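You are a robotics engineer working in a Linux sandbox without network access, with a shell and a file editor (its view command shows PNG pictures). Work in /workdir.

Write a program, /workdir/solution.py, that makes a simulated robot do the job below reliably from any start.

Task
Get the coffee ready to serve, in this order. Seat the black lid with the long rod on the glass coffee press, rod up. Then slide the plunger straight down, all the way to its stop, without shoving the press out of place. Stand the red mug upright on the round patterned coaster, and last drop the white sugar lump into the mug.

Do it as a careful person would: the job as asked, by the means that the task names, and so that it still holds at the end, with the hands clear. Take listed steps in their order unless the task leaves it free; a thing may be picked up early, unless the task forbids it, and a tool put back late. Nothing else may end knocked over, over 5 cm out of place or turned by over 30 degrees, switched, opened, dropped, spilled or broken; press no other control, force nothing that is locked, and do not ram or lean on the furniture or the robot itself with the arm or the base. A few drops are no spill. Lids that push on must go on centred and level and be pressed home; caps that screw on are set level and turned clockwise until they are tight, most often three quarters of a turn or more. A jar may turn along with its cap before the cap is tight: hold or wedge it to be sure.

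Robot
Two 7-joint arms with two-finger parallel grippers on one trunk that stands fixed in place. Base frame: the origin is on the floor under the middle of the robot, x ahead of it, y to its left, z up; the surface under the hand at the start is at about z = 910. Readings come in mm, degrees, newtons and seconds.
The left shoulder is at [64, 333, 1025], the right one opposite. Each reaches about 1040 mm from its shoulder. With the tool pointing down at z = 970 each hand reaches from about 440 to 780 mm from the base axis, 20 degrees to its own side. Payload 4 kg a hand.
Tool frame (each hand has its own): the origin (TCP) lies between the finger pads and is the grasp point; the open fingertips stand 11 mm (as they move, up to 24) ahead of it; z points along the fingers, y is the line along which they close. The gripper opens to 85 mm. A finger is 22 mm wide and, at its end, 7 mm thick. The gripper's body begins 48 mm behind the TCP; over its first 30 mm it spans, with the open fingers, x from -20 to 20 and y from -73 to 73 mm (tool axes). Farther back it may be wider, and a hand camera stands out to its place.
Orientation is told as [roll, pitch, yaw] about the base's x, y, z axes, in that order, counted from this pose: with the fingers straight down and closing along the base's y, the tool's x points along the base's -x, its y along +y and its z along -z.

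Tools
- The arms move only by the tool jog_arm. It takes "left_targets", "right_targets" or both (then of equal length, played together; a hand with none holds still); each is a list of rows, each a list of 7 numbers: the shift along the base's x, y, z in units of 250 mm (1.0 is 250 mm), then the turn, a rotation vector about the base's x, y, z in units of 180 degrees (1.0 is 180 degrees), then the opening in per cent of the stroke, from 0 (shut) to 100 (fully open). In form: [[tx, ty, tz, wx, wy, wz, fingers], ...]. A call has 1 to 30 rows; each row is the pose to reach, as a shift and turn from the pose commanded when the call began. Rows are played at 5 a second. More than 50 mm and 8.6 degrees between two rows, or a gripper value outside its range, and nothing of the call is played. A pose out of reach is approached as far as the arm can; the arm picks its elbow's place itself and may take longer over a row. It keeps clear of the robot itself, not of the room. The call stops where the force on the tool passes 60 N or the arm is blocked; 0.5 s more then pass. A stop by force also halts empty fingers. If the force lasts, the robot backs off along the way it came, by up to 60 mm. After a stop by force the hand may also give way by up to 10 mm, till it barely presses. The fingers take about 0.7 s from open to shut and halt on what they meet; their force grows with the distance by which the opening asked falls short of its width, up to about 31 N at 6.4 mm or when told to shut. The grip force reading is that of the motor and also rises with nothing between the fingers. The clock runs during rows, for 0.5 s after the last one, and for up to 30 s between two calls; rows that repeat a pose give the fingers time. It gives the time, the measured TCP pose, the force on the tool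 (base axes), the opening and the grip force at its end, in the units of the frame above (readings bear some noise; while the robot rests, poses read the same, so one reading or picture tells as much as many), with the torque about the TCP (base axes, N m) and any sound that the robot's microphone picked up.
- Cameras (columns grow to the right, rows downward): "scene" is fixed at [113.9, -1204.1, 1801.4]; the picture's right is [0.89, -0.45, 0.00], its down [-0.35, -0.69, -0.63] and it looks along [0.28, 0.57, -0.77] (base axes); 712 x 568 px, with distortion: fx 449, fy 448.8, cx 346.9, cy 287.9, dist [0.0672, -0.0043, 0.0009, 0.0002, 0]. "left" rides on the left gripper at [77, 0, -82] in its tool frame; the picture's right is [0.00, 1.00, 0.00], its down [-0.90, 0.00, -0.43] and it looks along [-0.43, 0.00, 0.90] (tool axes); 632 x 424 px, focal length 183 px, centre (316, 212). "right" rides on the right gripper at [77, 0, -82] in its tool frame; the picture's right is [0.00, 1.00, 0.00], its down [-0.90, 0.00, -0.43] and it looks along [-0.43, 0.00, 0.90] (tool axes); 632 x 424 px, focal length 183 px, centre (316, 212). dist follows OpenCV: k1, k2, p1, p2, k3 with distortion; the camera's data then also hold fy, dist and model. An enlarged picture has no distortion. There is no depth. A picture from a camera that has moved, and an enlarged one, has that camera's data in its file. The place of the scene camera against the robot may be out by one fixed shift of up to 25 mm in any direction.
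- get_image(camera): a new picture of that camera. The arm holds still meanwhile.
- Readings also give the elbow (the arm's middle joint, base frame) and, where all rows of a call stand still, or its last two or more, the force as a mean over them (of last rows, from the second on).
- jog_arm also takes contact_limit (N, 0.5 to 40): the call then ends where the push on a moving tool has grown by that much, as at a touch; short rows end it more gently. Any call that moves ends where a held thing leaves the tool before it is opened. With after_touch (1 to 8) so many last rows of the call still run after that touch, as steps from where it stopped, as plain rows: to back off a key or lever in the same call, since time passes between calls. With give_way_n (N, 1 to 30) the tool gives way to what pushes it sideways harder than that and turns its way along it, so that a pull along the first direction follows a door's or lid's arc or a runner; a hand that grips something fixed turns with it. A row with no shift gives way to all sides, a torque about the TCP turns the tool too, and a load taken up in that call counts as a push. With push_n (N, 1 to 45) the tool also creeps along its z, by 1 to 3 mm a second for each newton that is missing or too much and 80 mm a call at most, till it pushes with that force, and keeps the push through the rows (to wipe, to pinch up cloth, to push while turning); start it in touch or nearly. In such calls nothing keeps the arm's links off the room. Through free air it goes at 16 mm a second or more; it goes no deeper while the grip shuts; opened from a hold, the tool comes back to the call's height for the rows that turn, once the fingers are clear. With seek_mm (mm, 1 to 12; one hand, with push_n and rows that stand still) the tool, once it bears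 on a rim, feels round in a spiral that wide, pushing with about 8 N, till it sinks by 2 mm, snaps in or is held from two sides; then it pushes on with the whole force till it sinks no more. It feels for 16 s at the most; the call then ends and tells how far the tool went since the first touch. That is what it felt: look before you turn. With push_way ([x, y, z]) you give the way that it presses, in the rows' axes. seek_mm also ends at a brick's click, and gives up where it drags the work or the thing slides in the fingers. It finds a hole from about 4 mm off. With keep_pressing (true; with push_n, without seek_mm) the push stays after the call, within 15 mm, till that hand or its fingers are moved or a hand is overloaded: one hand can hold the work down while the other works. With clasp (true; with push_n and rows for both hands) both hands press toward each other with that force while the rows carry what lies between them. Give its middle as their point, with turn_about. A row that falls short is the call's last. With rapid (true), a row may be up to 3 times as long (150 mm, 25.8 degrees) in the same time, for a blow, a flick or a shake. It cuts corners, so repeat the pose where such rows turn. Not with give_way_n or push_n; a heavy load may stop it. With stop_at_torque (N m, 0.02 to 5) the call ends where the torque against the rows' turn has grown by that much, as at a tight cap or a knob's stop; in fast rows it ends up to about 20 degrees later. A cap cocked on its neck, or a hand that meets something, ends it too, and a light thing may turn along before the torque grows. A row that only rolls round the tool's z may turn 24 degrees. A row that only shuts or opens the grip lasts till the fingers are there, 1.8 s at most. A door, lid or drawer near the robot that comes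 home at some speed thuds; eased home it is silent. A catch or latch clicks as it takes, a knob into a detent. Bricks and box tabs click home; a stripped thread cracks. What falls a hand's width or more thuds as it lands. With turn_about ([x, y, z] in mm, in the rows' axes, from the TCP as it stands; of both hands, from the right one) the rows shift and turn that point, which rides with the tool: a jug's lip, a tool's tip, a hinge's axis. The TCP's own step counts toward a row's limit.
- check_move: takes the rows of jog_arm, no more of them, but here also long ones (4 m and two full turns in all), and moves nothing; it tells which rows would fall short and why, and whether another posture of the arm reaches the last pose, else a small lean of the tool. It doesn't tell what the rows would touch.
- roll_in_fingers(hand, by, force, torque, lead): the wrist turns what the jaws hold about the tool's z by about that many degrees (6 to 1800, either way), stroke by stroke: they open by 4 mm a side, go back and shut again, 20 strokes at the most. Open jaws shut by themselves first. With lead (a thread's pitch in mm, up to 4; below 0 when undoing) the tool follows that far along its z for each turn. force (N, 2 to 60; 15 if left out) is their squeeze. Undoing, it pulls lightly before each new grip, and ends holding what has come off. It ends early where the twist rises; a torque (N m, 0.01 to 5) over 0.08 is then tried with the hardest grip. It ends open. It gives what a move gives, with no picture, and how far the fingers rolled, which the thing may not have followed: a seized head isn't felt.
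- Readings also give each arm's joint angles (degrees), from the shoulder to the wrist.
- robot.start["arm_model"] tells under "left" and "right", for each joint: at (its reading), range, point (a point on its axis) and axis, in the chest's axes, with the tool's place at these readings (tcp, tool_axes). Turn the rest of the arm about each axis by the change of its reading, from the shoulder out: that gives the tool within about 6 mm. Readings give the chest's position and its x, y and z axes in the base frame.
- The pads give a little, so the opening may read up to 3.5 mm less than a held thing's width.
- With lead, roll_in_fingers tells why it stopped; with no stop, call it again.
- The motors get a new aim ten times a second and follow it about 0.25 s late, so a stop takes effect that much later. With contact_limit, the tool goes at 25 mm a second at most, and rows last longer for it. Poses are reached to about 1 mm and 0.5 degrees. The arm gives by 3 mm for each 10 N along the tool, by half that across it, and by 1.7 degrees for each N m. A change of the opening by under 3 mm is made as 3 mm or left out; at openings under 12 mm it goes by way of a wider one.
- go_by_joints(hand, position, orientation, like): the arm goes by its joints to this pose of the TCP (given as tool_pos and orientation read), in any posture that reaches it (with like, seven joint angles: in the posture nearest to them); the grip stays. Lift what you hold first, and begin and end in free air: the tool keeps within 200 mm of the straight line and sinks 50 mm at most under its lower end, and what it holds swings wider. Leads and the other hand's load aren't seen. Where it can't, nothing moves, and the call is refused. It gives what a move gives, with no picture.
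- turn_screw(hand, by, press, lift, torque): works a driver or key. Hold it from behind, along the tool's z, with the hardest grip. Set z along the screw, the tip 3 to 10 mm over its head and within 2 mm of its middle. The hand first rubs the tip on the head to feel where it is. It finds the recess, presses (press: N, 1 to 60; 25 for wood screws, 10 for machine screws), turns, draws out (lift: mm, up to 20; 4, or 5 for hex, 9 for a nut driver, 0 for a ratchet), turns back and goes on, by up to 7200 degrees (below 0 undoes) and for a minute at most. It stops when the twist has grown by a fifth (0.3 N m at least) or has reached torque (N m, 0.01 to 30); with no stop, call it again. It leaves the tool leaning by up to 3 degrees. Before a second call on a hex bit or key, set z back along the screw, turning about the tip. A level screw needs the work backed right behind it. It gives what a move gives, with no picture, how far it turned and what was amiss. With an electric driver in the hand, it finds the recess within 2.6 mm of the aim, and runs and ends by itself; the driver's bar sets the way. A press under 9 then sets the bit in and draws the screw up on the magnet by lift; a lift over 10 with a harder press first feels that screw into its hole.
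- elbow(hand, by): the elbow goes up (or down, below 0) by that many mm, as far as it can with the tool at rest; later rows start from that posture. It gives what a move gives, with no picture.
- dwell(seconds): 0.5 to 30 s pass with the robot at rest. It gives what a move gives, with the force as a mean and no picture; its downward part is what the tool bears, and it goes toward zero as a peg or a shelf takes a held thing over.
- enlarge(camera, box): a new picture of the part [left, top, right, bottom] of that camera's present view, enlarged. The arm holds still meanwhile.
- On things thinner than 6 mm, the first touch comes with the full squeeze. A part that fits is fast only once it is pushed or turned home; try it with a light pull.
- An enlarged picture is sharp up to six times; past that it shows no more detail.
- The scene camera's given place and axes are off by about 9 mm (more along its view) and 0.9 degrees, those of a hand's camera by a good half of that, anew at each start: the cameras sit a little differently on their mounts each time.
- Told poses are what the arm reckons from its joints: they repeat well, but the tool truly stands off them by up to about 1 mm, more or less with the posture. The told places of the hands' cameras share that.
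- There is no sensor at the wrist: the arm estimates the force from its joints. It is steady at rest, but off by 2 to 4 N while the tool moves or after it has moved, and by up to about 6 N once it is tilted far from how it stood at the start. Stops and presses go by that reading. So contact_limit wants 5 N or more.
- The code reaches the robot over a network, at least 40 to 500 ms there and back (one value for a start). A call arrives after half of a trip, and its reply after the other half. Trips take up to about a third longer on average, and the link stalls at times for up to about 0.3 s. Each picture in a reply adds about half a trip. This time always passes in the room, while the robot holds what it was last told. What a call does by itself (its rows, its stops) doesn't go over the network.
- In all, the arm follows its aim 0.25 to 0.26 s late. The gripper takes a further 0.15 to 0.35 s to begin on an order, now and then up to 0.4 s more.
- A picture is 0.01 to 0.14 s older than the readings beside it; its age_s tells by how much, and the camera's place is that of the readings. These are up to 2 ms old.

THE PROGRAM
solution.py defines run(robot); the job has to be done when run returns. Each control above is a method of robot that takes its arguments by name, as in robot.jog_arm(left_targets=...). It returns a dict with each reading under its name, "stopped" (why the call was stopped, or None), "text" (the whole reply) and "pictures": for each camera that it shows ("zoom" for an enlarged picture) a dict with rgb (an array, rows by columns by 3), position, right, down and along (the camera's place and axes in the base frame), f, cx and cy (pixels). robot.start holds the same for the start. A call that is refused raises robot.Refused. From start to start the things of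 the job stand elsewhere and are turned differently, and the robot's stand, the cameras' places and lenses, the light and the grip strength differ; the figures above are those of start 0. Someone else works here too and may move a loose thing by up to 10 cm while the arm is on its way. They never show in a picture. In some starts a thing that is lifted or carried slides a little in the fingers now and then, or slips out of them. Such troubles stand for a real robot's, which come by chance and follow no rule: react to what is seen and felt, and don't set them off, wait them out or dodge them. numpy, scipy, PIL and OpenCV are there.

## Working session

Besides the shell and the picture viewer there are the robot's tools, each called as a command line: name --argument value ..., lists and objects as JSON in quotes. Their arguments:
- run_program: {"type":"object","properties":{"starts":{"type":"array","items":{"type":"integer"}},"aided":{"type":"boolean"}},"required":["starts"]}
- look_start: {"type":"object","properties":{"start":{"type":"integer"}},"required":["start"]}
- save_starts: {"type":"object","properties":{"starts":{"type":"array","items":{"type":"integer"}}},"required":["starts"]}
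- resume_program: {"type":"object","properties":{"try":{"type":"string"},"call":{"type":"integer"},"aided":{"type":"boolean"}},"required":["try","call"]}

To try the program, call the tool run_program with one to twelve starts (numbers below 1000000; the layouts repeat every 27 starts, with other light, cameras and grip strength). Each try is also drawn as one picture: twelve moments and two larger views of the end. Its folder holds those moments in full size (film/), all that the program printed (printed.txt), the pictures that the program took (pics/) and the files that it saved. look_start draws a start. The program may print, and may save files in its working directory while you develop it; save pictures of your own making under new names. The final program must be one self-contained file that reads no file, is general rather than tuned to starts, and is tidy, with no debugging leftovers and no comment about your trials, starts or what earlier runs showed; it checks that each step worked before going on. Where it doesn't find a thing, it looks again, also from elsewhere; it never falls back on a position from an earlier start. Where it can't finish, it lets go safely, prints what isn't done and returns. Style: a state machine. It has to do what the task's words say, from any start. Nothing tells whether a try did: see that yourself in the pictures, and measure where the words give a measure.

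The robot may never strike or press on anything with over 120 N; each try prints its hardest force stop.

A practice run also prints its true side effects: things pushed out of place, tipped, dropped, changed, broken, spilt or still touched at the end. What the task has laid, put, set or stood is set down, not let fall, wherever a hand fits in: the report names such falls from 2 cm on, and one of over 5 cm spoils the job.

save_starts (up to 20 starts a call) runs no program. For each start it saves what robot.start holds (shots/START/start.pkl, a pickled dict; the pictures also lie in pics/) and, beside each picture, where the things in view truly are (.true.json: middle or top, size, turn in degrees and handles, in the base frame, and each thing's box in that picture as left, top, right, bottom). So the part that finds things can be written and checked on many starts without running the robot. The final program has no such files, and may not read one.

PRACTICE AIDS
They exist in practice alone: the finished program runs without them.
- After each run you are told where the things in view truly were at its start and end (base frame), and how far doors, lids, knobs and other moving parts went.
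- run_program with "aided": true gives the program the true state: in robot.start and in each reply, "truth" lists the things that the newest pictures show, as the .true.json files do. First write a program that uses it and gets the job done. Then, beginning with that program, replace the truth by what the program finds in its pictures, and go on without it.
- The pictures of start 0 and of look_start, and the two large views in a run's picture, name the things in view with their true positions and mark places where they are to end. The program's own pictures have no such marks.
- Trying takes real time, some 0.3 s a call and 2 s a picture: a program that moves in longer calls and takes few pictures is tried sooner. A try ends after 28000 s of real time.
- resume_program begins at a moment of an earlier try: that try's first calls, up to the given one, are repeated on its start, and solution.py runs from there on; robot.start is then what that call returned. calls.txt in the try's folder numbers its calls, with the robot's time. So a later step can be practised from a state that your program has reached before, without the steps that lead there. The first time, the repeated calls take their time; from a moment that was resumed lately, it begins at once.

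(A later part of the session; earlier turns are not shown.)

```bash
cd /workdir && sed -n 305,445p src/p5.py
```

```text
        for place in goal[:3] + distance * unit(np.arange(0.0, 360.0, 15.0)):
            pose = pose_of(place, self.arm.outward(place) + self.arm.swing(goal), goal[4])
            options.append((apart(place, self.load.home) / 4, [raised(pose, low - pose[2]), pose]))
        for pose in (*self.choose(options, f"lift the {self.load.name}"), goal):
            self.travel(pose)

    def open_hand(self):
        if self.arm.asked < STROKE:
            self.arm.grip(STROKE)

    def holds_load(self):
        lost = "left the tool" in (self.arm.reply.get("stopped") or "")
        return bool(self.load) and self.arm.opening > 0.6 * self.load.width and not lost

    def feel_load(self):
        if self.load and not self.holds_load():
            raise Setback(f"the {self.load.name} has slipped out of the fingers")

    def reach_around(self, name, pose):
        """Lower the open fingers around a thing."""
        self.arm.settle(raised(pose, min(self.arm.place[2] - pose[2], 45)))
        if self.arm.lower(pose, 8) and self.arm.place[2] > pose[2] + 3:
            raise Setback(f"the fingers met something on their way down to the {name}")

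    def take(self, name, middle, balls=()):
        """Shut the fingers on a thing and lift it to carrying height."""
        pose, width = self.arm.pose, self.arm.grip(0)
        if not GRIP_WIDTHS[name][0] < width < GRIP_WIDTHS[name][1]:
            raise Setback(f"the fingers shut to {width:.0f} mm, not on the {name}")
        balls = np.array(balls, float).reshape(-1, 4)
        balls[:, :3] = (balls[:, :3] - self.arm.place) @ self.arm.axes
        self.load = Load(name, pose, width, (middle - self.arm.place) @ self.arm.axes, balls)
        self.trail = [raised(pose, CARRY)]
        self.arm.move(self.trail[0], step=12.0, rests=2)
        self.feel_load()

    def load_middle(self):
        return self.arm.place + self.arm.axes @ self.load.middle

    def let_go(self, rise, opening=STROKE):
        """Open the fingers clear of what they hold and draw them straight up."""
        self.arm.grip(opening)
        self.load = None
        self.arm.move(raised(self.arm.pose, rise), step=15.0)

    def set_down(self, place):
        """Lower the load until it stands, with the TCP at about the given place."""
        for _ in range(3):
            if not self.arm.lower(place - 5 * UP, 7) or self.arm.place[2] < place[2] + 4:
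                break

    def recover(self, opening):
        """After a setback: take back what is still held, set it down, let go and rise clear."""
        if self.holds_load():
            with suppress(Setback, self.robot.Refused):
                self.follow(self.trail[::-1])
        if self.holds_load():
            self.set_down(at_height(self.arm.place, self.load.home[2]))
        if self.load:
            self.places[self.load.name] = at_height(self.load_middle(), COUNTER)
        elif self.arm.opening < 2:
            self.arm.jog(self.arm.aim + 30 * UP, self.arm.axes)
        self.arm.grip(opening)
        self.load = None
        rise = np.clip(COUNTER + 380 - self.arm.place[2], 0, 100)
        self.arm.jog(self.arm.aim + rise * UP, self.arm.axes, step=15.0)

    # ---- states

    def choose_arm(self):
        """See on which side the things stand, and draw the other side's hand out of the way."""
        grid = Grid(self.robot.start["chest position"], 1200, 4)
        scene, seen = self.robot.start["pictures"]["scene"], []
        for _ in range(3):
            views = [View(scene)]
            seen = [place for score in (mug_score, coaster_score) for place in
                    peaks(score(views, grid) * (grid.xy[..., 0] > 150), grid, 0.7, 1)]
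            if seen:
                break
            scene = self.robot.get_image(camera="scene")["pictures"]["scene"]
        if not seen:
            raise Setback("the scene camera shows neither the mug nor the coaster")
        sides = ["left", "right"] if seen[0][1] > 0 else ["right", "left"]
        arm, idle = (Arm(self.robot, side) for side in sides)
        self.arm, self.room = arm, Room(arm.shoulder, [arm.shoulder, arm.place, idle.place])
        self.planner = Planner(arm, self.room)
        self.look(self.robot.start["pictures"][arm.side])
        idle.jog(np.array([300, 200 * idle.sign, 1220]), idle.axes, step=45.0)
        outward = arm.outward(np.mean([p for p in seen if apart(p, seen[0]) < 700], 0))
        lookout = at_height(arm.shoulder + 400 * unit(outward), COUNTER + 315)
        self.lookout = pose_of(lookout, outward, 25)
        return State.GET_READY

    def get_ready(self):
        """Bring the hand over the counter, by the joints so that the elbow does not swing out."""
        arm, place, outward = self.arm, self.lookout[:3], self.lookout[3]
        try:
            arm.arrange(self.lookout)
        except self.robot.Refused:
            arm.jog(place, turn(UP * (outward - arm.outward(arm.place))) @ arm.axes)
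            arm.arrange(self.lookout)
        for tilt in (25, 45):
            arm.settle(pose_of(place, outward, tilt))
            self.look()
        for view in self.views:
            self.room.carve(view)
        self.room.find_edge()
        self.survey()
        return State.PICK_LID

    def plan_carry(self, name, ways):
        """Choose a grip and a release from ways of (cost, grips, releases), one for each tilt."""
        plans, posts, balls = [], self.posts(name), hand_balls(STROKE)
        for cost, grips, releases in ways:
            first, grip = self.planner.choose(grips, posts, balls)
            second, release = self.planner.choose(releases, posts, balls)
            plans.append((cost + first + second, grip, release))
        cost, grip, release = min(plans, key=lambda plan: plan[0])
        if not np.isfinite(cost):
            raise Blocked(f"there is no safe way to carry the {name}")
        return grip[0], release[0]

    def headings(self, place, z, tilt, rises, cost=lambda heading, tilt: 0):
        """Options for the TCP over a place, turned either way from straight outward."""
        outward = self.arm.outward(place)
        return [(abs(swing) / 6 + cost(outward + swing, tilt),
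                 [pose_of(at_height(place, z + rise), outward + swing, tilt) for rise in rises])
                for swing in range(-80, 81, 4)]

    def pick_lid(self):
        """Measure the press from the very pose that will seat the lid, then grip the rod."""
        if {"lid", "press"} <= set(self.places):
            if apart(self.places["lid"], self.places["press"]) < LID_RADIUS:
                return self.note_lid_on_press()
        for name in ("lid", "press"):
            self.locate(name)
        for _ in range(4):
            lid, press = self.places["lid"], self.places["press"]
            grip, self.target = self.plan_carry("lid", [
                (4 * abs(tilt - 35), self.headings(lid, COUNTER + ROD_GRIP, tilt, (0, 100)),
                 self.headings(press, SEATED + ROD_GRIP, tilt, (0, 80)))
```

```bash
cd /workdir && ls runs/028_start100 && sed -n 95,135p runs/028_start100/calls.txt | cut -c1-220; cat runs/028_start100/printed.txt | tail -30 | cut -c1-250
```

```text
calls.txt
film
film.png
pics
printed.txt
solution.py
95 167.0 s jog_arm
96 169.4 s jog_arm
97 172.3 s jog_arm
98 173.6 s go_by_joints
99 176.3 s jog_arm
100 176.4 s get_image
101 178.8 s jog_arm
102 181.5 s jog_arm
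103 184.6 s jog_arm
104 186.5 s jog_arm
105 188.4 s jog_arm
106 188.5 s get_image
107 191.3 s jog_arm
108 191.5 s get_image
109 194.2 s jog_arm
110 194.4 s get_image
111 196.5 s jog_arm
112 199.8 s jog_arm
113 199.9 s get_image
114 202.2 s jog_arm
115 204.1 s jog_arm
116 206.5 s jog_arm
117 209.6 s jog_arm
118 211.4 s jog_arm
119 211.5 s get_image
120 213.4 s jog_arm
121 213.6 s get_image
122 215.7 s jog_arm
123 219.0 s jog_arm
124 219.1 s get_image
125 221.6 s jog_arm
126 223.8 s jog_arm
127 226.8 s jog_arm
128 226.9 s get_image
129 230.0 s jog_arm
130 232.4 s jog_arm
131 232.6 s get_image
132 234.4 s jog_arm
133 236.3 s jog_arm
134 239.1 s jog_arm
135 241.1 s jog_arm
Could not stand the mug on the coaster: a move was stopped: stopped in row 7 (left hand): the held thing left the tool; the commanded pose is now the measured one
Could not pick up the mug: a move was stopped: stopped in row 7 (left hand): the held thing left the tool; the commanded pose is now the measured one
The coffee is ready.
```

```bash
cd /workdir && cp solution.py dev/solution_prev.py && cat dev/build.sh && cat > solution.py <<'EOF'
def run(robot):
    r = robot.get_image(camera="left")
    for t in r.get("truth", []) if isinstance(r.get("truth"), list) else [r.get("truth")]:
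        s = str(t)
        if "coaster" in s or "mug" in s:
            print(s[:300])
    print(r["left_tool_pos"], r["left_grip_width"])
EOF
```

```text
#!/bin/bash
cd /workdir; cat src/p*.py > solution.py; for f in "$@"; do cat dev/$f.py >> solution.py; done; python3 -c "import ast;ast.parse(open('solution.py').read())" && wc -l solution.py
```

resume_program --try "028_start100" --call 114 --aided true

```text
start 100: the program crashed; ended at 202 s after 1 calls; force stops 0; side effects: mug is still touched; picture: runs/030_start100/film.png
truly, at the start (base frame, mm): cafetiere lid middle [536.0, 270.0, 930.0], turned -177.0 degrees; cafetiere middle [371.0, 477.0, 992.0], turned 150.0 degrees; cafetiere plunger middle [536.0, 270.0, 1002.0], slid to 0.5 (shut 0.0, open 130.0); mug middle [781.0, 345.0, 955.0], turned 177.0 degrees; coaster middle [754.0, 505.0, 913.0], turned -24.0 degrees; sugar lump middle [911.0, 282.0, 916.0], turned -81.0 degrees; pepper mill head middle [342.0, 588.0, 1144.0], turned to 0.0 degrees (shut 0.0, open 360.0); radio volume knob middle [301.0, 686.0, 1206.0], turned to 0.0 degrees (shut 0.0, open 140.0); radio tuning knob middle [363.0, 686.0, 1206.0], turned to 0.0 degrees (shut 0.0, open 180.0); pepper mill middle [342.0, 588.0, 1012.0], turned 0.0 degrees; spice jar middle [293.0, 550.0, 952.0], turned 0.0 degrees; radio middle [332.0, 730.0, 1235.0], turned 0.0 degrees; spice jar middle [462.0, 580.0, 975.0], turned 0.0 degrees; recipe tin lid middle [357.0, 735.0, 1098.0], turned 0.0 degrees; oil bottle middle [527.0, 550.0, 1005.0], turned 0.0 degrees; vinegar bottle middle [602.0, 550.0, 1042.0], turned 0.0 degrees
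truly, at the end (base frame, mm): cafetiere lid middle [391.0, 465.0, 1083.0], turned -69.0 degrees; cafetiere middle [371.0, 477.0, 992.0], turned 150.0 degrees; mug middle [733.0, 435.0, 956.0], turned -132.0 degrees; coaster middle [762.0, 524.0, 913.0], turned -22.0 degrees; sugar lump middle [911.0, 282.0, 916.0], turned -81.0 degrees; vinegar bottle middle [602.0, 550.0, 1042.0], turned 0.0 degrees; pan drawer middle [812.0, 444.0, 777.0], slid to 0.0 (shut 0.0, open 400.0); cooking spoon middle [867.0, 627.0, 1053.0], turned -178.0 degrees; oil bottle middle [527.0, 550.0, 1005.0], turned 0.0 degrees; cooking spoon middle [864.0, 652.0, 1049.0], turned 177.0 degrees; utensil crock middle [892.0, 650.0, 995.0], turned 0.0 degrees; sauce bottle middle [587.0, 650.0, 1020.0], turned 0.0 degrees; ale flagon middle [669.0, 729.0, 1049.0], turned -12.0 degrees; spice jar middle [462.0, 580.0, 975.0], turned 0.0 degrees; cooking spoon middle [919.0, 666.0, 1051.0], turned 0.0 degrees; oil bottle middle [512.0, 720.0, 1055.0], turned 0.0 degrees
truly, parts that move: cafetiere plunger slides from 0 (shut) to 130 (open) mm: 0.5 at the start, 0.5 to 130 on the way, 130 at the end; pepper mill head turns from 0 (shut) to 360 (open) degrees: 0 at the start, 0 to 0 on the way, 0 at the end; radio volume knob turns from 0 (shut) to 140 (open) degrees: 0 at the start, 0 to 0 on the way, 0 at the end; radio tuning knob turns from 0 (shut) to 180 (open) degrees: 0 at the start, 0 to 0 on the way, 0 at the end; pan drawer slides from 0 (shut) to 400 (open) mm: 0 at the start, 0 to 0 on the way, 0 at the end; narrow drawer slides from 0 (shut) to 400 (open) mm: 0 at the start, 0 to 0 on the way, 0 at the end; radio socket switch turns from 0 (shut) to 50 (open) degrees: 50 at the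 start, 50 to 50 on the way, 50 at the end
{'name': 'mug', 'centre': [733.0, 435.0, 956.0], 'size': [119.0, 80.0, 90.0], 'yaw': -132.0, 'tilt': 6, 'foot_top_z': [905.0, 1008.0], 'handles': [[698.0, 396.0, 958.0]]}
{'name': 'coaster', 'centre': [762.0, 524.0, 913.0], 'size': [92.0, 92.0, 6.0], 'yaw': -22.0, 'tilt': 0, 'foot_top_z': [910.0, 916.0]}
Traceback (most recent call last):
  File "solution.py", line 7, in run
    print(r["left_tool_pos"], r["left_grip_width"])
          ~^^^^^^^^^^^^^^^^^
KeyError: 'left_tool_pos'
```

```bash
cd /workdir && cat > solution.py <<'EOF'
def run(robot):
    r = robot.get_image(camera="left")
    for t in r.get("truth", []):
        s = str(t)
        if "coaster" in s or "mug" in s:
            print(s[:300])
EOF
cat src/p1.py | sed -n 1,92p; sed -n 1,301p src/p4.py
```

```text
"""Get the coffee ready: lid on the press, plunger down, mug on the coaster, sugar in the mug.

Lengths are in mm, angles in degrees and forces in N, in the robot's base frame.
"""
from collections import Counter, namedtuple
from contextlib import suppress
from enum import Enum
from itertools import product

import cv2
import numpy as np
from scipy import ndimage
from scipy.optimize import least_squares
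from scipy.spatial.transform import Rotation

UP = np.array([0.0, 0.0, 1.0])
COUNTER = 910.0

# Sizes of the things. Heights count from each thing's own base.
LID_RADIUS, LID_BRIM, LID_SKIRT = 50.0, 18.8, 12.0
ROD_WIDTH, KNOB_TOP, PLUNGER_TRAVEL = 5.0, 187.0, 130.0
PRESS_HEIGHT, BAND_RADIUS, BAND_TOP = 165.0, 47.9, 125.5
MUG_RADIUS, MUG_BORE, MUG_HEIGHT = 40.0, 37.1, 90.0
MUG_FLOOR_RADIUS, MUG_DEPTH = 35.0, 83.0
COASTER_RADIUS, COASTER_HEIGHT = 46.0, 6.0
SUGAR_WIDTH, SUGAR_HEIGHT = 16.0, 12.0

# The arm and the gripper.
UPPER_ARM, FOREARM, HAND = 420.8, 314.3, 309.5
STROKE = 85.0


# ------------------------------------------------------------------ geometry

def unit(angle):
    """Level unit vectors for the given bearings."""
    a = np.radians(angle)
    return np.stack([np.cos(a), np.sin(a), np.zeros_like(a)], -1)


def bearing(vector):
    return np.degrees(np.arctan2(vector[..., 1], vector[..., 0]))


def wrap(angle, period=360.0):
    return (angle + period / 2) % period - period / 2


def at_height(point, z):
    return np.array([point[0], point[1], z], float)


def apart(a, b):
    """Level distance between two places."""
    return float(np.hypot(a[0] - b[0], a[1] - b[1]))


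def turn(rotation_vector):
    return Rotation.from_rotvec(rotation_vector, degrees=True).as_matrix()


def tool_axes(heading, tilt):
    """Fingers leaning from straight down toward `heading`, jaws level, camera on top."""
    tilt = np.radians(tilt)[..., None]
    x = unit(heading) * np.cos(tilt) + UP * np.sin(tilt)
    z = unit(heading) * np.sin(tilt) - UP * np.cos(tilt)
    return np.stack([x, np.cross(z, x), z], -1)


def pose_of(place, heading, tilt):
    """A pose is [x, y, z, heading, tilt] of the tool."""
    return np.array([*place, heading, tilt], float)


def raised(pose, by):
    return pose + np.array([0, 0, by, 0, 0])


FINGERS_DOWN = tool_axes(180.0, 0.0)


class Setback(Exception):
    """A step did not work out; the message tells what was seen or felt."""


class Blocked(Setback):
    """By the map of the room, the arm has no safe pose or way."""


class Missing(Setback):
    """A thing was searched for from many places, in vain."""


# ------------------------------------------------------------------ free space

Post = namedtuple("Post", "place radius top")


class Room:
    """How high the clutter may stand in each cell, from where bare counter was seen past it."""

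    LEVELS = COUNTER + np.arange(0.0, 461.0, 10.0)

    def __init__(self, shoulder, start_places):
        self.grid = Grid(shoulder, 1150, 10)
        self.shoulder, self.start_places = shoulder, np.array(start_places)[:, :2]
        self.heights = np.full(self.grid.xy.shape[:2], np.inf)
        self.free = np.zeros((*self.heights.shape, len(self.LEVELS)), bool)
        self.edge = None
        self.ceiling = np.inf     # limits the heights where the camera cannot tell them
        self.field = None

    def carve(self, view):
        """Clutter ends below the first long run of free cells; a pale label gives no such run."""
        for level, z in enumerate(self.LEVELS[self.LEVELS < view.pose()[0][2] - 40]):
            self.free[..., level] |= view.plan(view.bare, self.grid, z) > 0.5
        seldom_seen = self.LEVELS > COUNTER + 200
        runs = self.free & ndimage.minimum_filter1d(self.free | seldom_seen, 9, origin=-4)
        tops = np.where(runs.any(2), self.LEVELS[runs.argmax(2)], np.inf)
        self.heights = np.minimum(self.heights, tops)
        self.field = None

    def clear(self, place, radius, below=np.inf):
        """Take a thing of the job off the map; such things are kept as posts instead."""
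        self.heights[(self.grid.distance(place) < radius) & (self.heights <= below)] = COUNTER
        self.field = None

    def find_edge(self):
        """Mark the air before the counter's front edge, and beside it where the arms began.

        Past things at the edge the camera sees only floor; they count as high as the lid.
        """
        level = (self.heights == COUNTER) & (self.grid.distance(self.shoulder) < 1000)
        patches = ndimage.label(level)[0]    # other white things give small patches of their own
        top = self.grid.xy[patches == np.bincount(patches[level], minlength=1).argmax()]
        ways, offsets = unit(np.arange(0.0, 360.0))[:, :2], np.arange(50.0, 600.0, 2.5)
        counts = np.array([np.histogram(top @ way, offsets)[0] for way in ways], float)
        steps = ndimage.gaussian_filter1d(counts, 4, order=1)
        way, offset = np.unravel_index(steps.argmax(), steps.shape)
        inward, front = ways[way], offsets[offset]
        strip = top[np.abs(top @ inward - front - 70) < 50]
        if len(strip) < 100 or not level.any():
            raise Setback("the counter is not in view")
        along = np.array([-inward[1], inward[0]])
        along *= np.sign((strip.mean(0) - self.shoulder[:2]) @ along)
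        end = np.percentile(strip @ along, 1)
        beside = (self.grid.xy @ along < end + 20)
        beside &= self.grid.xy @ inward < (self.start_places @ inward).max() + 90
        begin = front * inward + max(end + 120, self.shoulder[:2] @ along) * along
        self.edge = begin, along, inward
        depth = self.depth(self.grid.xy)
        clear = beside | (depth < 20)
        self.ceiling = COUNTER + np.select([clear, depth < 130], [0, KNOB_TOP], np.inf)
        self.field = None

    def depth(self, places):
        """How far places lie behind the counter's front edge."""
        begin, _, inward = self.edge
        return (places[..., :2] - begin) @ inward

    def work_area(self, grid):
        """Weights from 0 to 1 for the cells of a grid: on the counter's front part, in reach."""
        depth = self.depth(grid.xy)
        return (depth > -10) * ramp(depth, 540, 380) * (grid.distance(self.shoulder) < 1070)

    def spots(self, round_):
        """Places along the counter to look down on; other ones in each round."""
        begin, along, inward = self.edge
        steps = np.array([0, 230, 460]) + (0, 110, 40)[round_ % 3]
        return begin + np.outer(steps, along) + (150, 230, 70)[round_ % 3] * inward

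    def gaps(self, points, posts):
        """Distance from each point to the clutter and the posts; the counter does not count."""
        if self.field is None:
            heights = np.minimum(self.heights, self.ceiling)
            solid = heights[..., None] > np.maximum(self.LEVELS, COUNTER + 25)
            self.field = np.float32(ndimage.distance_transform_edt(~solid) * self.grid.cell)
        cells = (points - at_height(self.grid.corner, COUNTER)) / self.grid.cell
        gaps = ndimage.map_coordinates(self.field, np.moveaxis(cells, -1, 0), order=1,
                                       mode="nearest")
        for place, radius, top in posts:
            aside = np.linalg.norm(points[..., :2] - place[:2], axis=-1) - radius
            gaps = np.minimum(gaps, np.hypot(aside.clip(0), (points[..., 2] - top).clip(0)))
        return gaps


# ------------------------------------------------------------------ the arm

def hand_balls(opening):
    """Balls [x, y, z, radius] in the tool frame that cover the gripper, camera and wrist."""
    half = opening / 2
    paired = [[0, half + 4, 8, 13], [0, half + 8, -14, 15], [0, 0.55 * half + 30, -42, 21],
              [0, 0.2 * half + 44, -66, 21], [0, 22, -105, 42], [45, 18, -140, 38]]
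    single = [[0, 0, -78, 32], [77, 0, -82, 26], [-45, 0, -110, 18],
              [0, 0, -155, 50], [0, 0, -205, 50], [0, 0, -255, 50]]
    return np.concatenate([paired, np.array(paired) * [1, -1, 1, 1], single])


def roll_bend_roll(axes, first_small):
    """Angles about z, y and z that give these axes, with one of the two rolls within 90."""
    first, last = bearing(axes[..., :, 2]), 180 - bearing(axes[..., 2, :])
    bend = np.degrees(np.arccos(axes[..., 2, 2].clip(-1, 1)))
    flip = np.abs(wrap(first if first_small else last)) > 90
    return wrap(first + 180 * flip), np.where(flip, -bend, bend), wrap(last + 180 * flip)


class Arm:
    """One arm: its readings, its least twisted posture for a pose, and its moves."""

    SWIVELS = np.radians(np.arange(-48.0, 49.0, 4.0))[:, None]

    def __init__(self, robot, side):
        self.robot, self.side = robot, side
        self.sign = 1 if side == "left" else -1
        self.shoulder = np.array(robot.start["chest position"]) + [64, 333 * self.sign, 0]
        self.reply = robot.start
        self.asked = STROKE       # the opening last asked for
        self.aim = self.place     # the place last asked for; the rows of a move count from it

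    def reading(self, name):
        return np.array(self.reply[f"{self.side}_{name}"], float)

    @property
    def place(self):
        return self.reading("tool_pos")

    @property
    def axes(self):
        angles = self.reading("orientation")
        return Rotation.from_euler("xyz", angles, degrees=True).as_matrix() @ FINGERS_DOWN

    @property
    def pose(self):
        x, y, z = self.axes.T
        return pose_of(self.place, bearing(np.cross(UP, y)), np.degrees(np.arctan2(x[2], -z[2])))

    @property
    def opening(self):
        return float(self.reading("grip_width"))

    @property
    def force(self):
        return self.reading("wrist_force")

    def outward(self, place):
        return bearing(np.asarray(place)[..., :2] - self.shoulder[:2])

    def swing(self, pose):
        """How far the fingers are turned aside from pointing straight away from the shoulder."""
        return wrap(pose[3] - self.outward(pose))

    def unwound(self, pose):
        """The same pose, its heading given so that turning to it never winds the wrist up."""
        return pose_of(pose[:3], self.outward(pose) + self.swing(pose), pose[4])

    def postures(self, poses):
        """Joint angles, elbows, wrists, a measure of strain, and the margin to the arm's limits."""
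        axes = tool_axes(poses[:, 3], poses[:, 4])
        wrist = poses[:, :3] - HAND * axes[..., 2]
        span = (wrist - self.shoulder)[:, None]
        length = np.linalg.norm(span, axis=-1, keepdims=True)
        line, aside = span / length, unit(bearing(span) + 90)
        bulge = np.cos(self.SWIVELS) * np.cross(line, aside) + np.sin(self.SWIVELS) * aside
        along = (UPPER_ARM ** 2 + length ** 2 - FOREARM ** 2) / (2 * length)
        elbow = along * line + np.sqrt((UPPER_ARM ** 2 - along ** 2).clip(1)) * bulge
        hinge = np.cross(bulge, line)
        upper, fore = (np.stack([np.cross(hinge, z), hinge, z], -1)
                       for z in (elbow / UPPER_ARM, (span - elbow) / FOREARM))
        j1, j2, j3 = roll_bend_roll(upper, first_small=False)
        j4 = np.degrees(np.arccos((upper[..., 2] * fore[..., 2]).sum(-1).clip(-1, 1)))
        j5, j6, j7 = roll_bend_roll(fore.swapaxes(-1, -2) @ (axes[:, None] * [-1, -1, 1]), True)
        best = np.arange(len(poses)), (j3 ** 2 + j5 ** 2).argmin(1)
        s = self.sign
        joints = np.stack([-s * j1, j2, s * j3, j4, s * j5, j6, s * j7], -1)[best]

        length = length.ravel()
        ahead = (span[:, 0] * unit(self.outward(poses))).sum(1)
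        strain = (length - 690).clip(0) + (290 - length).clip(0) + (130 - ahead).clip(0) / 2
        strain += (np.abs(joints[:, 5]) - 100).clip(0) + (joints[:, [2, 4]] ** 2).sum(1) / 300
        margins = 2 * (727 - length), length - 258, ahead - 60, 2 * (112 - np.abs(joints[:, 5]))
        return joints, self.shoulder + elbow[best], wrist, strain, np.min(margins, 0)

    def jog(self, place, axes, step=25.0, rests=1, **guard):
        """Move along a straight line, easing in and out. Returns why it stopped, if it did."""
        while True:
            shift = place - self.aim
            spin = Rotation.from_matrix(axes @ self.axes.T).as_rotvec(degrees=True)
            spin *= np.linalg.norm(spin) > 0.8    # a smaller turn only adds its own error
            needed = 1.6 * max(np.linalg.norm(shift) / step, np.linalg.norm(spin) / 7, 0.1)
            count = int(min(np.ceil(needed), 30 - rests))
            shares = (1 - np.cos(np.pi * np.arange(1, count + 1) / count)) / 2
            shares = np.append(shares, np.ones(rests)) * min(1.0, count / needed)
            rows = [[*(share * shift / 250), *(share * spin / 180), 100 * self.asked / STROKE]
                    for share in shares]
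            self.reply = self.robot.jog_arm(**{f"{self.side}_targets": np.array(rows).tolist()},
                                            **guard)
            self.note_aim(self.aim + shares[-1] * shift)
            moved = np.linalg.norm(shift) - np.linalg.norm(place - self.place)
            if self.reply["stopped"] or count >= needed or moved < 10:
                return self.reply["stopped"]

    def note_aim(self, aim):
        """Each move ends a little off its aim by chance; only a large or steady miss is real."""
        miss = self.place - aim
        real = self.reply["stopped"] or np.linalg.norm(miss) > 1.5
        self.aim = aim + miss * (1.0 if real else 0.3)

    def move(self, pose, **how):
        stopped = self.jog(pose[:3], tool_axes(pose[3], pose[4]), **how)
        if stopped:
            raise Setback(f"a move was stopped: {stopped}")

    def settle(self, pose):
        """Move to a pose and take out what is left of the error."""
        for _ in range(2):
            if np.linalg.norm(self.aim - pose[:3]) + np.abs(wrap(self.pose - pose)[3:]).max() > 1.2:
                self.move(pose, step=12.0, rests=2)

    def lower(self, place, force):
        """Shift slowly toward a place, until the tool meets `force`; tells whether it did."""
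        return bool(self.jog(place[:3], self.axes, step=8.0, rests=2, contact_limit=force))

    def grip(self, opening):
        self.asked = opening
        self.jog(self.aim, self.axes, rests=4)
        return self.opening

    def arrange(self, pose):
        """Go to a nearby pose by the joints if the arm has drifted from its planned posture."""
        joints = self.postures(pose[None])[0][0]
        if np.abs(joints - self.reading("joint angles")).max() > 10:
            angles = Rotation.from_matrix(tool_axes(pose[3], pose[4]) @ FINGERS_DOWN.T)
            self.reply = self.robot.go_by_joints(
                hand=self.side, position=pose[:3].tolist(), like=joints.tolist(),
                orientation=angles.as_euler("xyz", degrees=True).tolist())
            self.note_aim(pose[:3])
            if self.reply["stopped"]:
                raise Setback(f"a move was stopped: {self.reply['stopped']}")


class Planner:
    """Rates poses and routes by the arm's strain and its distance from everything around."""

    def __init__(self, arm, room):
        self.arm, self.room = arm, room

    def rate(self, poses, posts, balls):
        """The cost of each pose, and the least gap that the arm and its load keep there."""
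        shape, poses = poses.shape[:-1], poses.reshape(-1, 5)
        _, elbow, wrist, strain, margin = self.arm.postures(poses)
        axes = tool_axes(poses[:, 3], poses[:, 4])
        hand = poses[:, None, :3] + balls[:, :3] @ axes.swapaxes(1, 2)
        fore = np.linspace(wrist, elbow, 6, axis=1)
        upper = np.linspace(elbow, self.arm.shoulder, 8, axis=1)[:, 1:6]
        radii = np.r_[balls[:, 3], 50, 50, 50, 50, 55, 72, 65, 58, 55, 55, 55]
        gaps = self.room.gaps(np.concatenate([hand, fore, upper], 1), posts) - radii
        crowding = ((45 - gaps).clip(0) ** 2).sum(1) / 60 + 20 * (10 - gaps).clip(0).sum(1)
        # What the shut fingers carry is best kept over the counter, lest it fall to the floor.
        overhang = (75 - self.room.depth(poses)).clip(0) * 0.6 if self.arm.asked == 0 else 0
        cost, gap = strain + crowding + overhang, np.minimum(gaps.min(1), margin)
        return cost.reshape(shape), gap.reshape(shape)

    def choose(self, options, posts, balls):
        """The cheapest of (cost, poses) options at its whole cost; (inf, None) if none is safe."""
        if not options:
            return np.inf, None
        poses = np.array([poses for _, poses in options])
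        cost, gap = self.rate(poses, posts, balls)
        total = np.where(gap.min(1) > 0, [own for own, _ in options] + cost.mean(1), np.inf)
        return (total.min(), poses[total.argmin()]) if np.isfinite(total.min()) else (np.inf, None)

    def route(self, start, goal, posts, balls):
        """Waypoints to the goal: straight, or raised and drawn in toward the shoulder."""
        start, goal = self.arm.unwound(start), self.arm.unwound(goal)
        routes = [np.linspace(start, goal, 4)]
        for early, late, rise, pull in product((0, 0.3, 0.6), (0.7, 1), (0, 60, 130, 220),
                                               (0, 70, 140, 220)):
            vias = start + np.outer([early, late], goal - start)
            vias[:, 2] = max(start[2], goal[2]) + rise
            vias[:, :3] -= pull * unit(self.arm.outward(vias))
            routes.append(np.array([start, *vias, goal]))
        routes = np.array(routes)
        poses = np.linspace(routes[:, :-1], routes[:, 1:], 12, axis=2)
        cost, gap = self.rate(poses, posts, balls)
        lengths = np.linalg.norm(np.diff(routes, axis=1) * [1, 1, 1, 2, 2], axis=2)
        total = ((40 + cost.mean(2)) * (lengths + 1)).sum(1)
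        total[0] *= 0.85
        ends = min(0, gap[0, 0, 0], gap[0, -1, -1])
        total[gap.min((1, 2)) < ends - 8] = np.inf
        if not np.isfinite(total.min()):
            raise Blocked("there is no clear way for the arm")
        return routes[total.argmin(), 1:] if total.argmin() else [goal]
```

resume_program --try "028_start100" --call 115 --aided true

```text
start 100: the program ran to its end; ended at 205 s after 1 calls; force stops 0; side effects: mug is still touched; picture: runs/031_start100/film.png
truly, at the start (base frame, mm): cafetiere lid middle [536.0, 270.0, 930.0], turned -177.0 degrees; cafetiere middle [371.0, 477.0, 992.0], turned 150.0 degrees; cafetiere plunger middle [536.0, 270.0, 1002.0], slid to 0.5 (shut 0.0, open 130.0); mug middle [781.0, 345.0, 955.0], turned 177.0 degrees; coaster middle [754.0, 505.0, 913.0], turned -24.0 degrees; sugar lump middle [911.0, 282.0, 916.0], turned -81.0 degrees; pepper mill head middle [342.0, 588.0, 1144.0], turned to 0.0 degrees (shut 0.0, open 360.0); radio volume knob middle [301.0, 686.0, 1206.0], turned to 0.0 degrees (shut 0.0, open 140.0); radio tuning knob middle [363.0, 686.0, 1206.0], turned to 0.0 degrees (shut 0.0, open 180.0); pepper mill middle [342.0, 588.0, 1012.0], turned 0.0 degrees; spice jar middle [293.0, 550.0, 952.0], turned 0.0 degrees; radio middle [332.0, 730.0, 1235.0], turned 0.0 degrees; spice jar middle [462.0, 580.0, 975.0], turned 0.0 degrees; recipe tin lid middle [357.0, 735.0, 1098.0], turned 0.0 degrees; oil bottle middle [527.0, 550.0, 1005.0], turned 0.0 degrees; vinegar bottle middle [602.0, 550.0, 1042.0], turned 0.0 degrees
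truly, at the end (base frame, mm): cafetiere lid middle [391.0, 465.0, 1083.0], turned -69.0 degrees; cafetiere middle [371.0, 477.0, 992.0], turned 150.0 degrees; cafetiere plunger middle [391.0, 465.0, 1026.0], slid to 130.0 (shut 0.0, open 130.0); mug middle [734.0, 433.0, 991.0], turned -133.0 degrees; coaster middle [762.0, 524.0, 913.0], turned -22.0 degrees; sugar lump middle [911.0, 282.0, 916.0], turned -81.0 degrees; vinegar bottle middle [602.0, 550.0, 1042.0], turned 0.0 degrees; cooking spoon middle [867.0, 627.0, 1053.0], turned -178.0 degrees; cooking spoon middle [864.0, 652.0, 1049.0], turned 177.0 degrees; oil bottle middle [527.0, 550.0, 1005.0], turned 0.0 degrees; utensil crock middle [892.0, 650.0, 995.0], turned 0.0 degrees; pan drawer middle [812.0, 444.0, 777.0], slid to 0.0 (shut 0.0, open 400.0); sauce bottle middle [587.0, 650.0, 1020.0], turned 0.0 degrees; ale flagon middle [669.0, 729.0, 1049.0], turned -12.0 degrees; cooking spoon middle [919.0, 666.0, 1051.0], turned 0.0 degrees; spice jar middle [462.0, 580.0, 975.0], turned 0.0 degrees
truly, parts that move: cafetiere plunger slides from 0 (shut) to 130 (open) mm: 0.5 at the start, 0.5 to 130 on the way, 130 at the end; pepper mill head turns from 0 (shut) to 360 (open) degrees: 0 at the start, 0 to 0 on the way, 0 at the end; radio volume knob turns from 0 (shut) to 140 (open) degrees: 0 at the start, 0 to 0 on the way, 0 at the end; radio tuning knob turns from 0 (shut) to 180 (open) degrees: 0 at the start, 0 to 0 on the way, 0 at the end; pan drawer slides from 0 (shut) to 400 (open) mm: 0 at the start, 0 to 0 on the way, 0 at the end
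{'name': 'mug', 'centre': [734.0, 433.0, 991.0], 'size': [119.0, 80.0, 90.0], 'yaw': -133.0, 'tilt': 3, 'foot_top_z': [943.0, 1040.0], 'handles': [[698.0, 395.0, 995.0]]}
{'name': 'coaster', 'centre': [762.0, 524.0, 913.0], 'size': [92.0, 92.0, 6.0], 'yaw': -22.0, 'tilt': 0, 'foot_top_z': [910.0, 916.0]}
```

resume_program --try "028_start100" --call 118 --aided true

```text
start 100: the program ran to its end; ended at 211 s after 1 calls; force stops 0; side effects: coaster was pushed out of place; picture: runs/032_start100/film.png
truly, at the start (base frame, mm): cafetiere lid middle [536.0, 270.0, 930.0], turned -177.0 degrees; cafetiere middle [371.0, 477.0, 992.0], turned 150.0 degrees; cafetiere plunger middle [536.0, 270.0, 1002.0], slid to 0.5 (shut 0.0, open 130.0); mug middle [781.0, 345.0, 955.0], turned 177.0 degrees; coaster middle [754.0, 505.0, 913.0], turned -24.0 degrees; sugar lump middle [911.0, 282.0, 916.0], turned -81.0 degrees; pepper mill head middle [342.0, 588.0, 1144.0], turned to 0.0 degrees (shut 0.0, open 360.0); radio volume knob middle [301.0, 686.0, 1206.0], turned to 0.0 degrees (shut 0.0, open 140.0); radio tuning knob middle [363.0, 686.0, 1206.0], turned to 0.0 degrees (shut 0.0, open 180.0); pepper mill middle [342.0, 588.0, 1012.0], turned 0.0 degrees; spice jar middle [293.0, 550.0, 952.0], turned 0.0 degrees; radio middle [332.0, 730.0, 1235.0], turned 0.0 degrees; spice jar middle [462.0, 580.0, 975.0], turned 0.0 degrees; recipe tin lid middle [357.0, 735.0, 1098.0], turned 0.0 degrees; oil bottle middle [527.0, 550.0, 1005.0], turned 0.0 degrees; vinegar bottle middle [602.0, 550.0, 1042.0], turned 0.0 degrees
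truly, at the end (base frame, mm): cafetiere lid middle [391.0, 465.0, 1083.0], turned -69.0 degrees; cafetiere middle [371.0, 477.0, 992.0], turned 150.0 degrees; cafetiere plunger middle [391.0, 465.0, 1026.0], slid to 130.0 (shut 0.0, open 130.0); mug middle [744.0, 429.0, 955.0], turned -141.0 degrees; coaster middle [786.0, 635.0, 913.0], turned -16.0 degrees; sugar lump middle [911.0, 282.0, 916.0], turned -81.0 degrees; vinegar bottle middle [602.0, 550.0, 1042.0], turned 0.0 degrees; cooking spoon middle [867.0, 627.0, 1053.0], turned -178.0 degrees; oil bottle middle [527.0, 550.0, 1005.0], turned 0.0 degrees; cooking spoon middle [864.0, 652.0, 1049.0], turned 177.0 degrees; sauce bottle middle [587.0, 650.0, 1020.0], turned 0.0 degrees; utensil crock middle [892.0, 650.0, 995.0], turned 0.0 degrees; ale flagon middle [669.0, 729.0, 1049.0], turned -12.0 degrees; spice jar middle [462.0, 580.0, 975.0], turned 0.0 degrees; pan drawer middle [812.0, 444.0, 777.0], slid to 0.0 (shut 0.0, open 400.0); cooking spoon middle [919.0, 666.0, 1051.0], turned 0.0 degrees
truly, parts that move: cafetiere plunger slides from 0 (shut) to 130 (open) mm: 0.5 at the start, 0.5 to 130 on the way, 130 at the end; pepper mill head turns from 0 (shut) to 360 (open) degrees: 0 at the start, 0 to 0 on the way, 0 at the end; radio volume knob turns from 0 (shut) to 140 (open) degrees: 0 at the start, 0 to 0 on the way, 0 at the end; radio tuning knob turns from 0 (shut) to 180 (open) degrees: 0 at the start, 0 to 0 on the way, 0 at the end; pan drawer slides from 0 (shut) to 400 (open) mm: 0 at the start, 0 to 0 on the way, 0 at the end
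{'name': 'mug', 'centre': [744.0, 429.0, 955.0], 'size': [119.0, 80.0, 90.0], 'yaw': -141.0, 'tilt': 0, 'foot_top_z': [910.0, 1000.0], 'handles': [[703.0, 396.0, 961.0]]}
{'name': 'coaster', 'centre': [786.0, 635.0, 913.0], 'size': [92.0, 92.0, 6.0], 'yaw': -16.0, 'tilt': 0, 'foot_top_z': [910.0, 916.0]}
```

```bash
cd /workdir && cat > solution.py <<'EOF'
def run(robot):
    s = robot.start
    print(s["stopped"], s["left_tool_pos"], s["left_grip_width"], s["left_finger_force"], s["left_wrist_force"])
    print(s["text"][:700])
    for _ in range(3):
        r = robot.dwell(seconds=0.5)
        print(r["left_grip_width"], r["left_finger_force"], r["left_wrist_force"])
    r = robot.get_image(camera="left")
    for t in r.get("truth", []):
        s = str(t)
        if "coaster" in s or "mug" in s:
            print(s[:300])
EOF
grep -l "left the tool" runs/*/log.txt runs/*/printed.txt 2>/dev/null; for f in $(grep -l "left the tool" runs/*/log.txt); do echo == $f; grep -n -A2 "left the tool" $f | cut -c1-260 | head -12; done
```

```text
runs/012_start2/log.txt
runs/014_start0/log.txt
runs/024_start55/log.txt
runs/025_start49/log.txt
runs/026_start60/log.txt
runs/026_start70/log.txt
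runs/027_start84/log.txt
runs/027_start90/log.txt
runs/012_start2/printed.txt
runs/014_start0/printed.txt
runs/024_start55/printed.txt
runs/025_start49/printed.txt
runs/026_start60/printed.txt
runs/026_start70/printed.txt
runs/027_start84/printed.txt
runs/027_start90/printed.txt
runs/028_start100/printed.txt
runs/028_start106/printed.txt
== runs/012_start2/log.txt
71:98     jog [ 467.4 -296.9 1276.6] F [-0. -1. -2.] w 0.0 q [ 15  -9  18  82 -13  75  27]  stopped in row 6 (right hand): the held thing left the tool; the commanded pose is now the measured one heard: thud, thud
72:98 SETBACK a move was stopped: stopped in row 6 (right hand): the held thing left the tool; the commanded pose is now the measured one
73-98 == recover
74-100     jog [ 467.3 -296.8 1276.6] F [-0. -1. -2.] w 24.8 q [ 15  -9  18  82 -13  75  27]   heard: thud
== runs/014_start0/log.txt
139:179     jog [ 377.1 -953.  1015.1] F [-1. -1.  1.] w 70.7 q [-55  33   6  78  12  36 -26]  stopped in row 9 (right hand): the held thing left the tool; the commanded pose is now the measured one
140:179 SETBACK a move was stopped: stopped in row 9 (right hand): the held thing left the tool; the commanded pose is now the measured one
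141-179 == recover
142-180     jog [ 377.5 -952.9 1045.6] F [-1. -1.  0.] w 0.0 q [-55  32   6  74  11  41 -24]  
== runs/024_start55/log.txt
450:515     jog [ 756.5  322.1 1026.4] F [-2. -1. -1.] w 0.0 q [ 1 32  2 78 -3 35  4]  stopped in row 8 (left hand): the held thing left the tool; the commanded pose is now the measured one
451:515 SETBACK a move was stopped: stopped in row 8 (left hand): the held thing left the tool; the commanded pose is now the measured one
452-515 == recover
453-517     jog [ 756.5  322.1 1026.4] F [-1. -2. -1.] w 85.2 q [ 1 32  2 78 -3 35  4]  
== runs/025_start49/log.txt
135:191     jog [ 474.5 -718.2 1025.2] F [ 0.  1. -2.] w 66.6 q [-62  22 -11  93 -25  44  57]  stopped in row 8 (right hand): the held thing left the tool; the commanded pose is now the measured one
136:191 SETBACK a move was stopped: stopped in row 8 (right hand): the held thing left the tool; the commanded pose is now the measured one
137-191 == recover
138-194     jog [ 474.7 -718.5 1024.9] F [ 0.  0. -1.] w 85.3 q [-62  22 -11  93 -25  44  57]  
== runs/026_start60/log.txt
247:278     jog [ 704.5  373.1 1025.6] F [-1. -2.  1.] w 68.0 q [-7 24 -5 94  4 21 -3]  stopped in row 8 (left hand): the held thing left the tool; the commanded pose is now the measured one
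248:278 SETBACK a move was stopped: stopped in row 8 (left hand): the held thing left the tool; the commanded pose is now the measured one
249-278 == recover
250-280     jog [ 704.3  373.1 1025.5] F [-0. -2.  2.] w 85.2 q [-7 24 -5 94  4 22 -3]  
== runs/026_start70/log.txt
134:158     jog [ 399.3 -772.9 1026.1] F [-0. -3.  2.] w 5.1 q [-51  14   2 106   0  24  -2]  stopped in row 7 (right hand): the held thing left the tool; the commanded pose is now the measured one
135:158 SETBACK a move was stopped: stopped in row 7 (right hand): the held thing left the tool; the commanded pose is now the measured one
136-158 == recover
137-160     jog [ 399.3 -772.8 1025.9] F [-1. -2.  2.] w 85.1 q [-51  14   2 106   1  24  -2]  
== runs/027_start84/log.txt
68:87     jog [ 500.5  402.4 1145.9] F [ 1. -1.  3.] w 0.0 q [  20   19   11   75   31   92 -100]  stopped in row 7 (left hand): the held thing left the tool; the commanded pose is now the measured one
69:87 SETBACK a move was stopped: stopped in row 7 (left hand): the held thing left the tool; the commanded pose is now the measured one
70-87 == recover
71-90     jog [ 500.3  402.5 1145.9] F [ 0. -1.  3.] w 85.2 q [  21   19   11   75   31   92 -100]  
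== runs/027_start90/log.txt
258:332     jog [ 956.   330.  1024.8] F [-2.  1.  0.] w 70.7 q [ 0 57  2 37 -3 38  1]  stopped in row 11 (left hand): the held thing left the tool; the commanded pose is now the measured one
259:332 SETBACK a move was stopped: stopped in row 11 (left hand): the held thing left the tool; the commanded pose is now the measured one
260-332 == recover
261-334     jog [ 955.8  329.7 1025.3] F [-2.  1.  0.] w 85.0 q [ 0 57  2 37 -2 38  1]  
```

resume_program --try "028_start100" --call 102 --aided true

```text
start 100: the program ran to its end; ended at 185 s after 4 calls; force stops 0; side effects: none; picture: runs/033_start100/film.png
truly, at the start (base frame, mm): cafetiere lid middle [536.0, 270.0, 930.0], turned -177.0 degrees; cafetiere middle [371.0, 477.0, 992.0], turned 150.0 degrees; cafetiere plunger middle [536.0, 270.0, 1002.0], slid to 0.5 (shut 0.0, open 130.0); mug middle [781.0, 345.0, 955.0], turned 177.0 degrees; coaster middle [754.0, 505.0, 913.0], turned -24.0 degrees; sugar lump middle [911.0, 282.0, 916.0], turned -81.0 degrees; pepper mill head middle [342.0, 588.0, 1144.0], turned to 0.0 degrees (shut 0.0, open 360.0); radio volume knob middle [301.0, 686.0, 1206.0], turned to 0.0 degrees (shut 0.0, open 140.0); radio tuning knob middle [363.0, 686.0, 1206.0], turned to 0.0 degrees (shut 0.0, open 180.0); pepper mill middle [342.0, 588.0, 1012.0], turned 0.0 degrees; spice jar middle [293.0, 550.0, 952.0], turned 0.0 degrees; radio middle [332.0, 730.0, 1235.0], turned 0.0 degrees; spice jar middle [462.0, 580.0, 975.0], turned 0.0 degrees; recipe tin lid middle [357.0, 735.0, 1098.0], turned 0.0 degrees; oil bottle middle [527.0, 550.0, 1005.0], turned 0.0 degrees; vinegar bottle middle [602.0, 550.0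, 1042.0], turned 0.0 degrees
truly, at the end (base frame, mm): cafetiere lid middle [391.0, 465.0, 1083.0], turned -69.0 degrees; cafetiere middle [371.0, 477.0, 992.0], turned 150.0 degrees; cafetiere plunger middle [391.0, 465.0, 1026.0], slid to 130.0 (shut 0.0, open 130.0); mug middle [733.0, 435.0, 956.0], turned -132.0 degrees; coaster middle [762.0, 524.0, 913.0], turned -22.0 degrees; sugar lump middle [911.0, 282.0, 916.0], turned -81.0 degrees; vinegar bottle middle [602.0, 550.0, 1042.0], turned 0.0 degrees; cooking spoon middle [867.0, 627.0, 1053.0], turned -178.0 degrees; oil bottle middle [527.0, 550.0, 1005.0], turned 0.0 degrees; cooking spoon middle [864.0, 652.0, 1049.0], turned 177.0 degrees; sauce bottle middle [587.0, 650.0, 1020.0], turned 0.0 degrees; pan drawer middle [812.0, 444.0, 777.0], slid to 0.0 (shut 0.0, open 400.0); utensil crock middle [892.0, 650.0, 995.0], turned 0.0 degrees; ale flagon middle [669.0, 729.0, 1049.0], turned -12.0 degrees; spice jar middle [462.0, 580.0, 975.0], turned 0.0 degrees; cooking spoon middle [919.0, 666.0, 1051.0], turned 0.0 degrees
truly, parts that move: cafetiere plunger slides from 0 (shut) to 130 (open) mm: 0.5 at the start, 0.5 to 130 on the way, 130 at the end; pepper mill head turns from 0 (shut) to 360 (open) degrees: 0 at the start, 0 to 0 on the way, 0 at the end; radio volume knob turns from 0 (shut) to 140 (open) degrees: 0 at the start, 0 to 0 on the way, 0 at the end; radio tuning knob turns from 0 (shut) to 180 (open) degrees: 0 at the start, 0 to 0 on the way, 0 at the end; pan drawer slides from 0 (shut) to 400 (open) mm: 0 at the start, 0 to 0 on the way, 0 at the end; narrow drawer slides from 0 (shut) to 400 (open) mm: 0 at the start, 0 to 0 on the way, 0 at the end; radio socket switch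 turns from 0 (shut) to 50 (open) degrees: 50 at the start, 50 to 50 on the way, 50 at the end
None [737.4, 445.6, 1026.4] 85.1 0.0 [0.9, -0.9, -0.1]
time_s: 181.5
left_tool_pos: [737.4, 445.6, 1026.4]
left_orientation: [0.2, 32.5, -129.8]
left_wrist_force: [0.9, -0.9, -0.1]
left_mean force: [0.94, -1.02, -0.08]
left_moment: [0.01, -0.04, 0.26]
left_grip_width: 85.1
left_finger_force: 0.0
left_joint angles: [9.4, 39.0, 17.0, 63.9, 15.5, 56.9, -54.3]
left_elbow: [322.9, 292.0, 1351.2]
right_tool_pos: [300.2, -199.5, 1220.3]
right_orientation: [0.1, -0.1, 0.0]
right_wrist_force: [2.1, 0.4, 1.9]
right_mean force: [1.96, 0.52, 2.02]
right_moment: [-0.22, 0.33, -0.05]
right_grip_width: 85.1
right_finger_force: 0.1
right_joint angles: [33.0, -4.2, 4.3, 78.5, 0.3, 105.6, 151.4]
right_elbow: [37.0, -351.1, 1444.1]
left joints allow a turn about t
85.1 0.0 [0.9, -1.0, 0.0]
85.1 0.0 [0.8, -1.0, 0.0]
85.1 0.1 [1.0, -0.9, -0.1]
{'name': 'mug', 'centre': [733.0, 435.0, 956.0], 'size': [119.0, 80.0, 90.0], 'yaw': -132.0, 'tilt': 6, 'foot_top_z': [905.0, 1008.0], 'handles': [[698.0, 396.0, 958.0]]}
{'name': 'coaster', 'centre': [762.0, 524.0, 913.0], 'size': [92.0, 92.0, 6.0], 'yaw': -22.0, 'tilt': 0, 'foot_top_z': [910.0, 916.0]}
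```

```bash
cd /workdir && cat > solution.py <<'EOF'
def run(robot):
    s = robot.start
    print(s["stopped"], s["left_tool_pos"], s["left_grip_width"], s["left_finger_force"], s["left_wrist_force"])
    for _ in range(3):
        r = robot.dwell(seconds=0.5)
        print(r["left_grip_width"], r["left_finger_force"], r["left_wrist_force"])
    r = robot.get_image(camera="left")
    for t in r.get("truth", []):
        s = str(t)
        if "coaster" in s or "mug" in s:
            print(s[:300])
EOF
```

```text
(no output)
```

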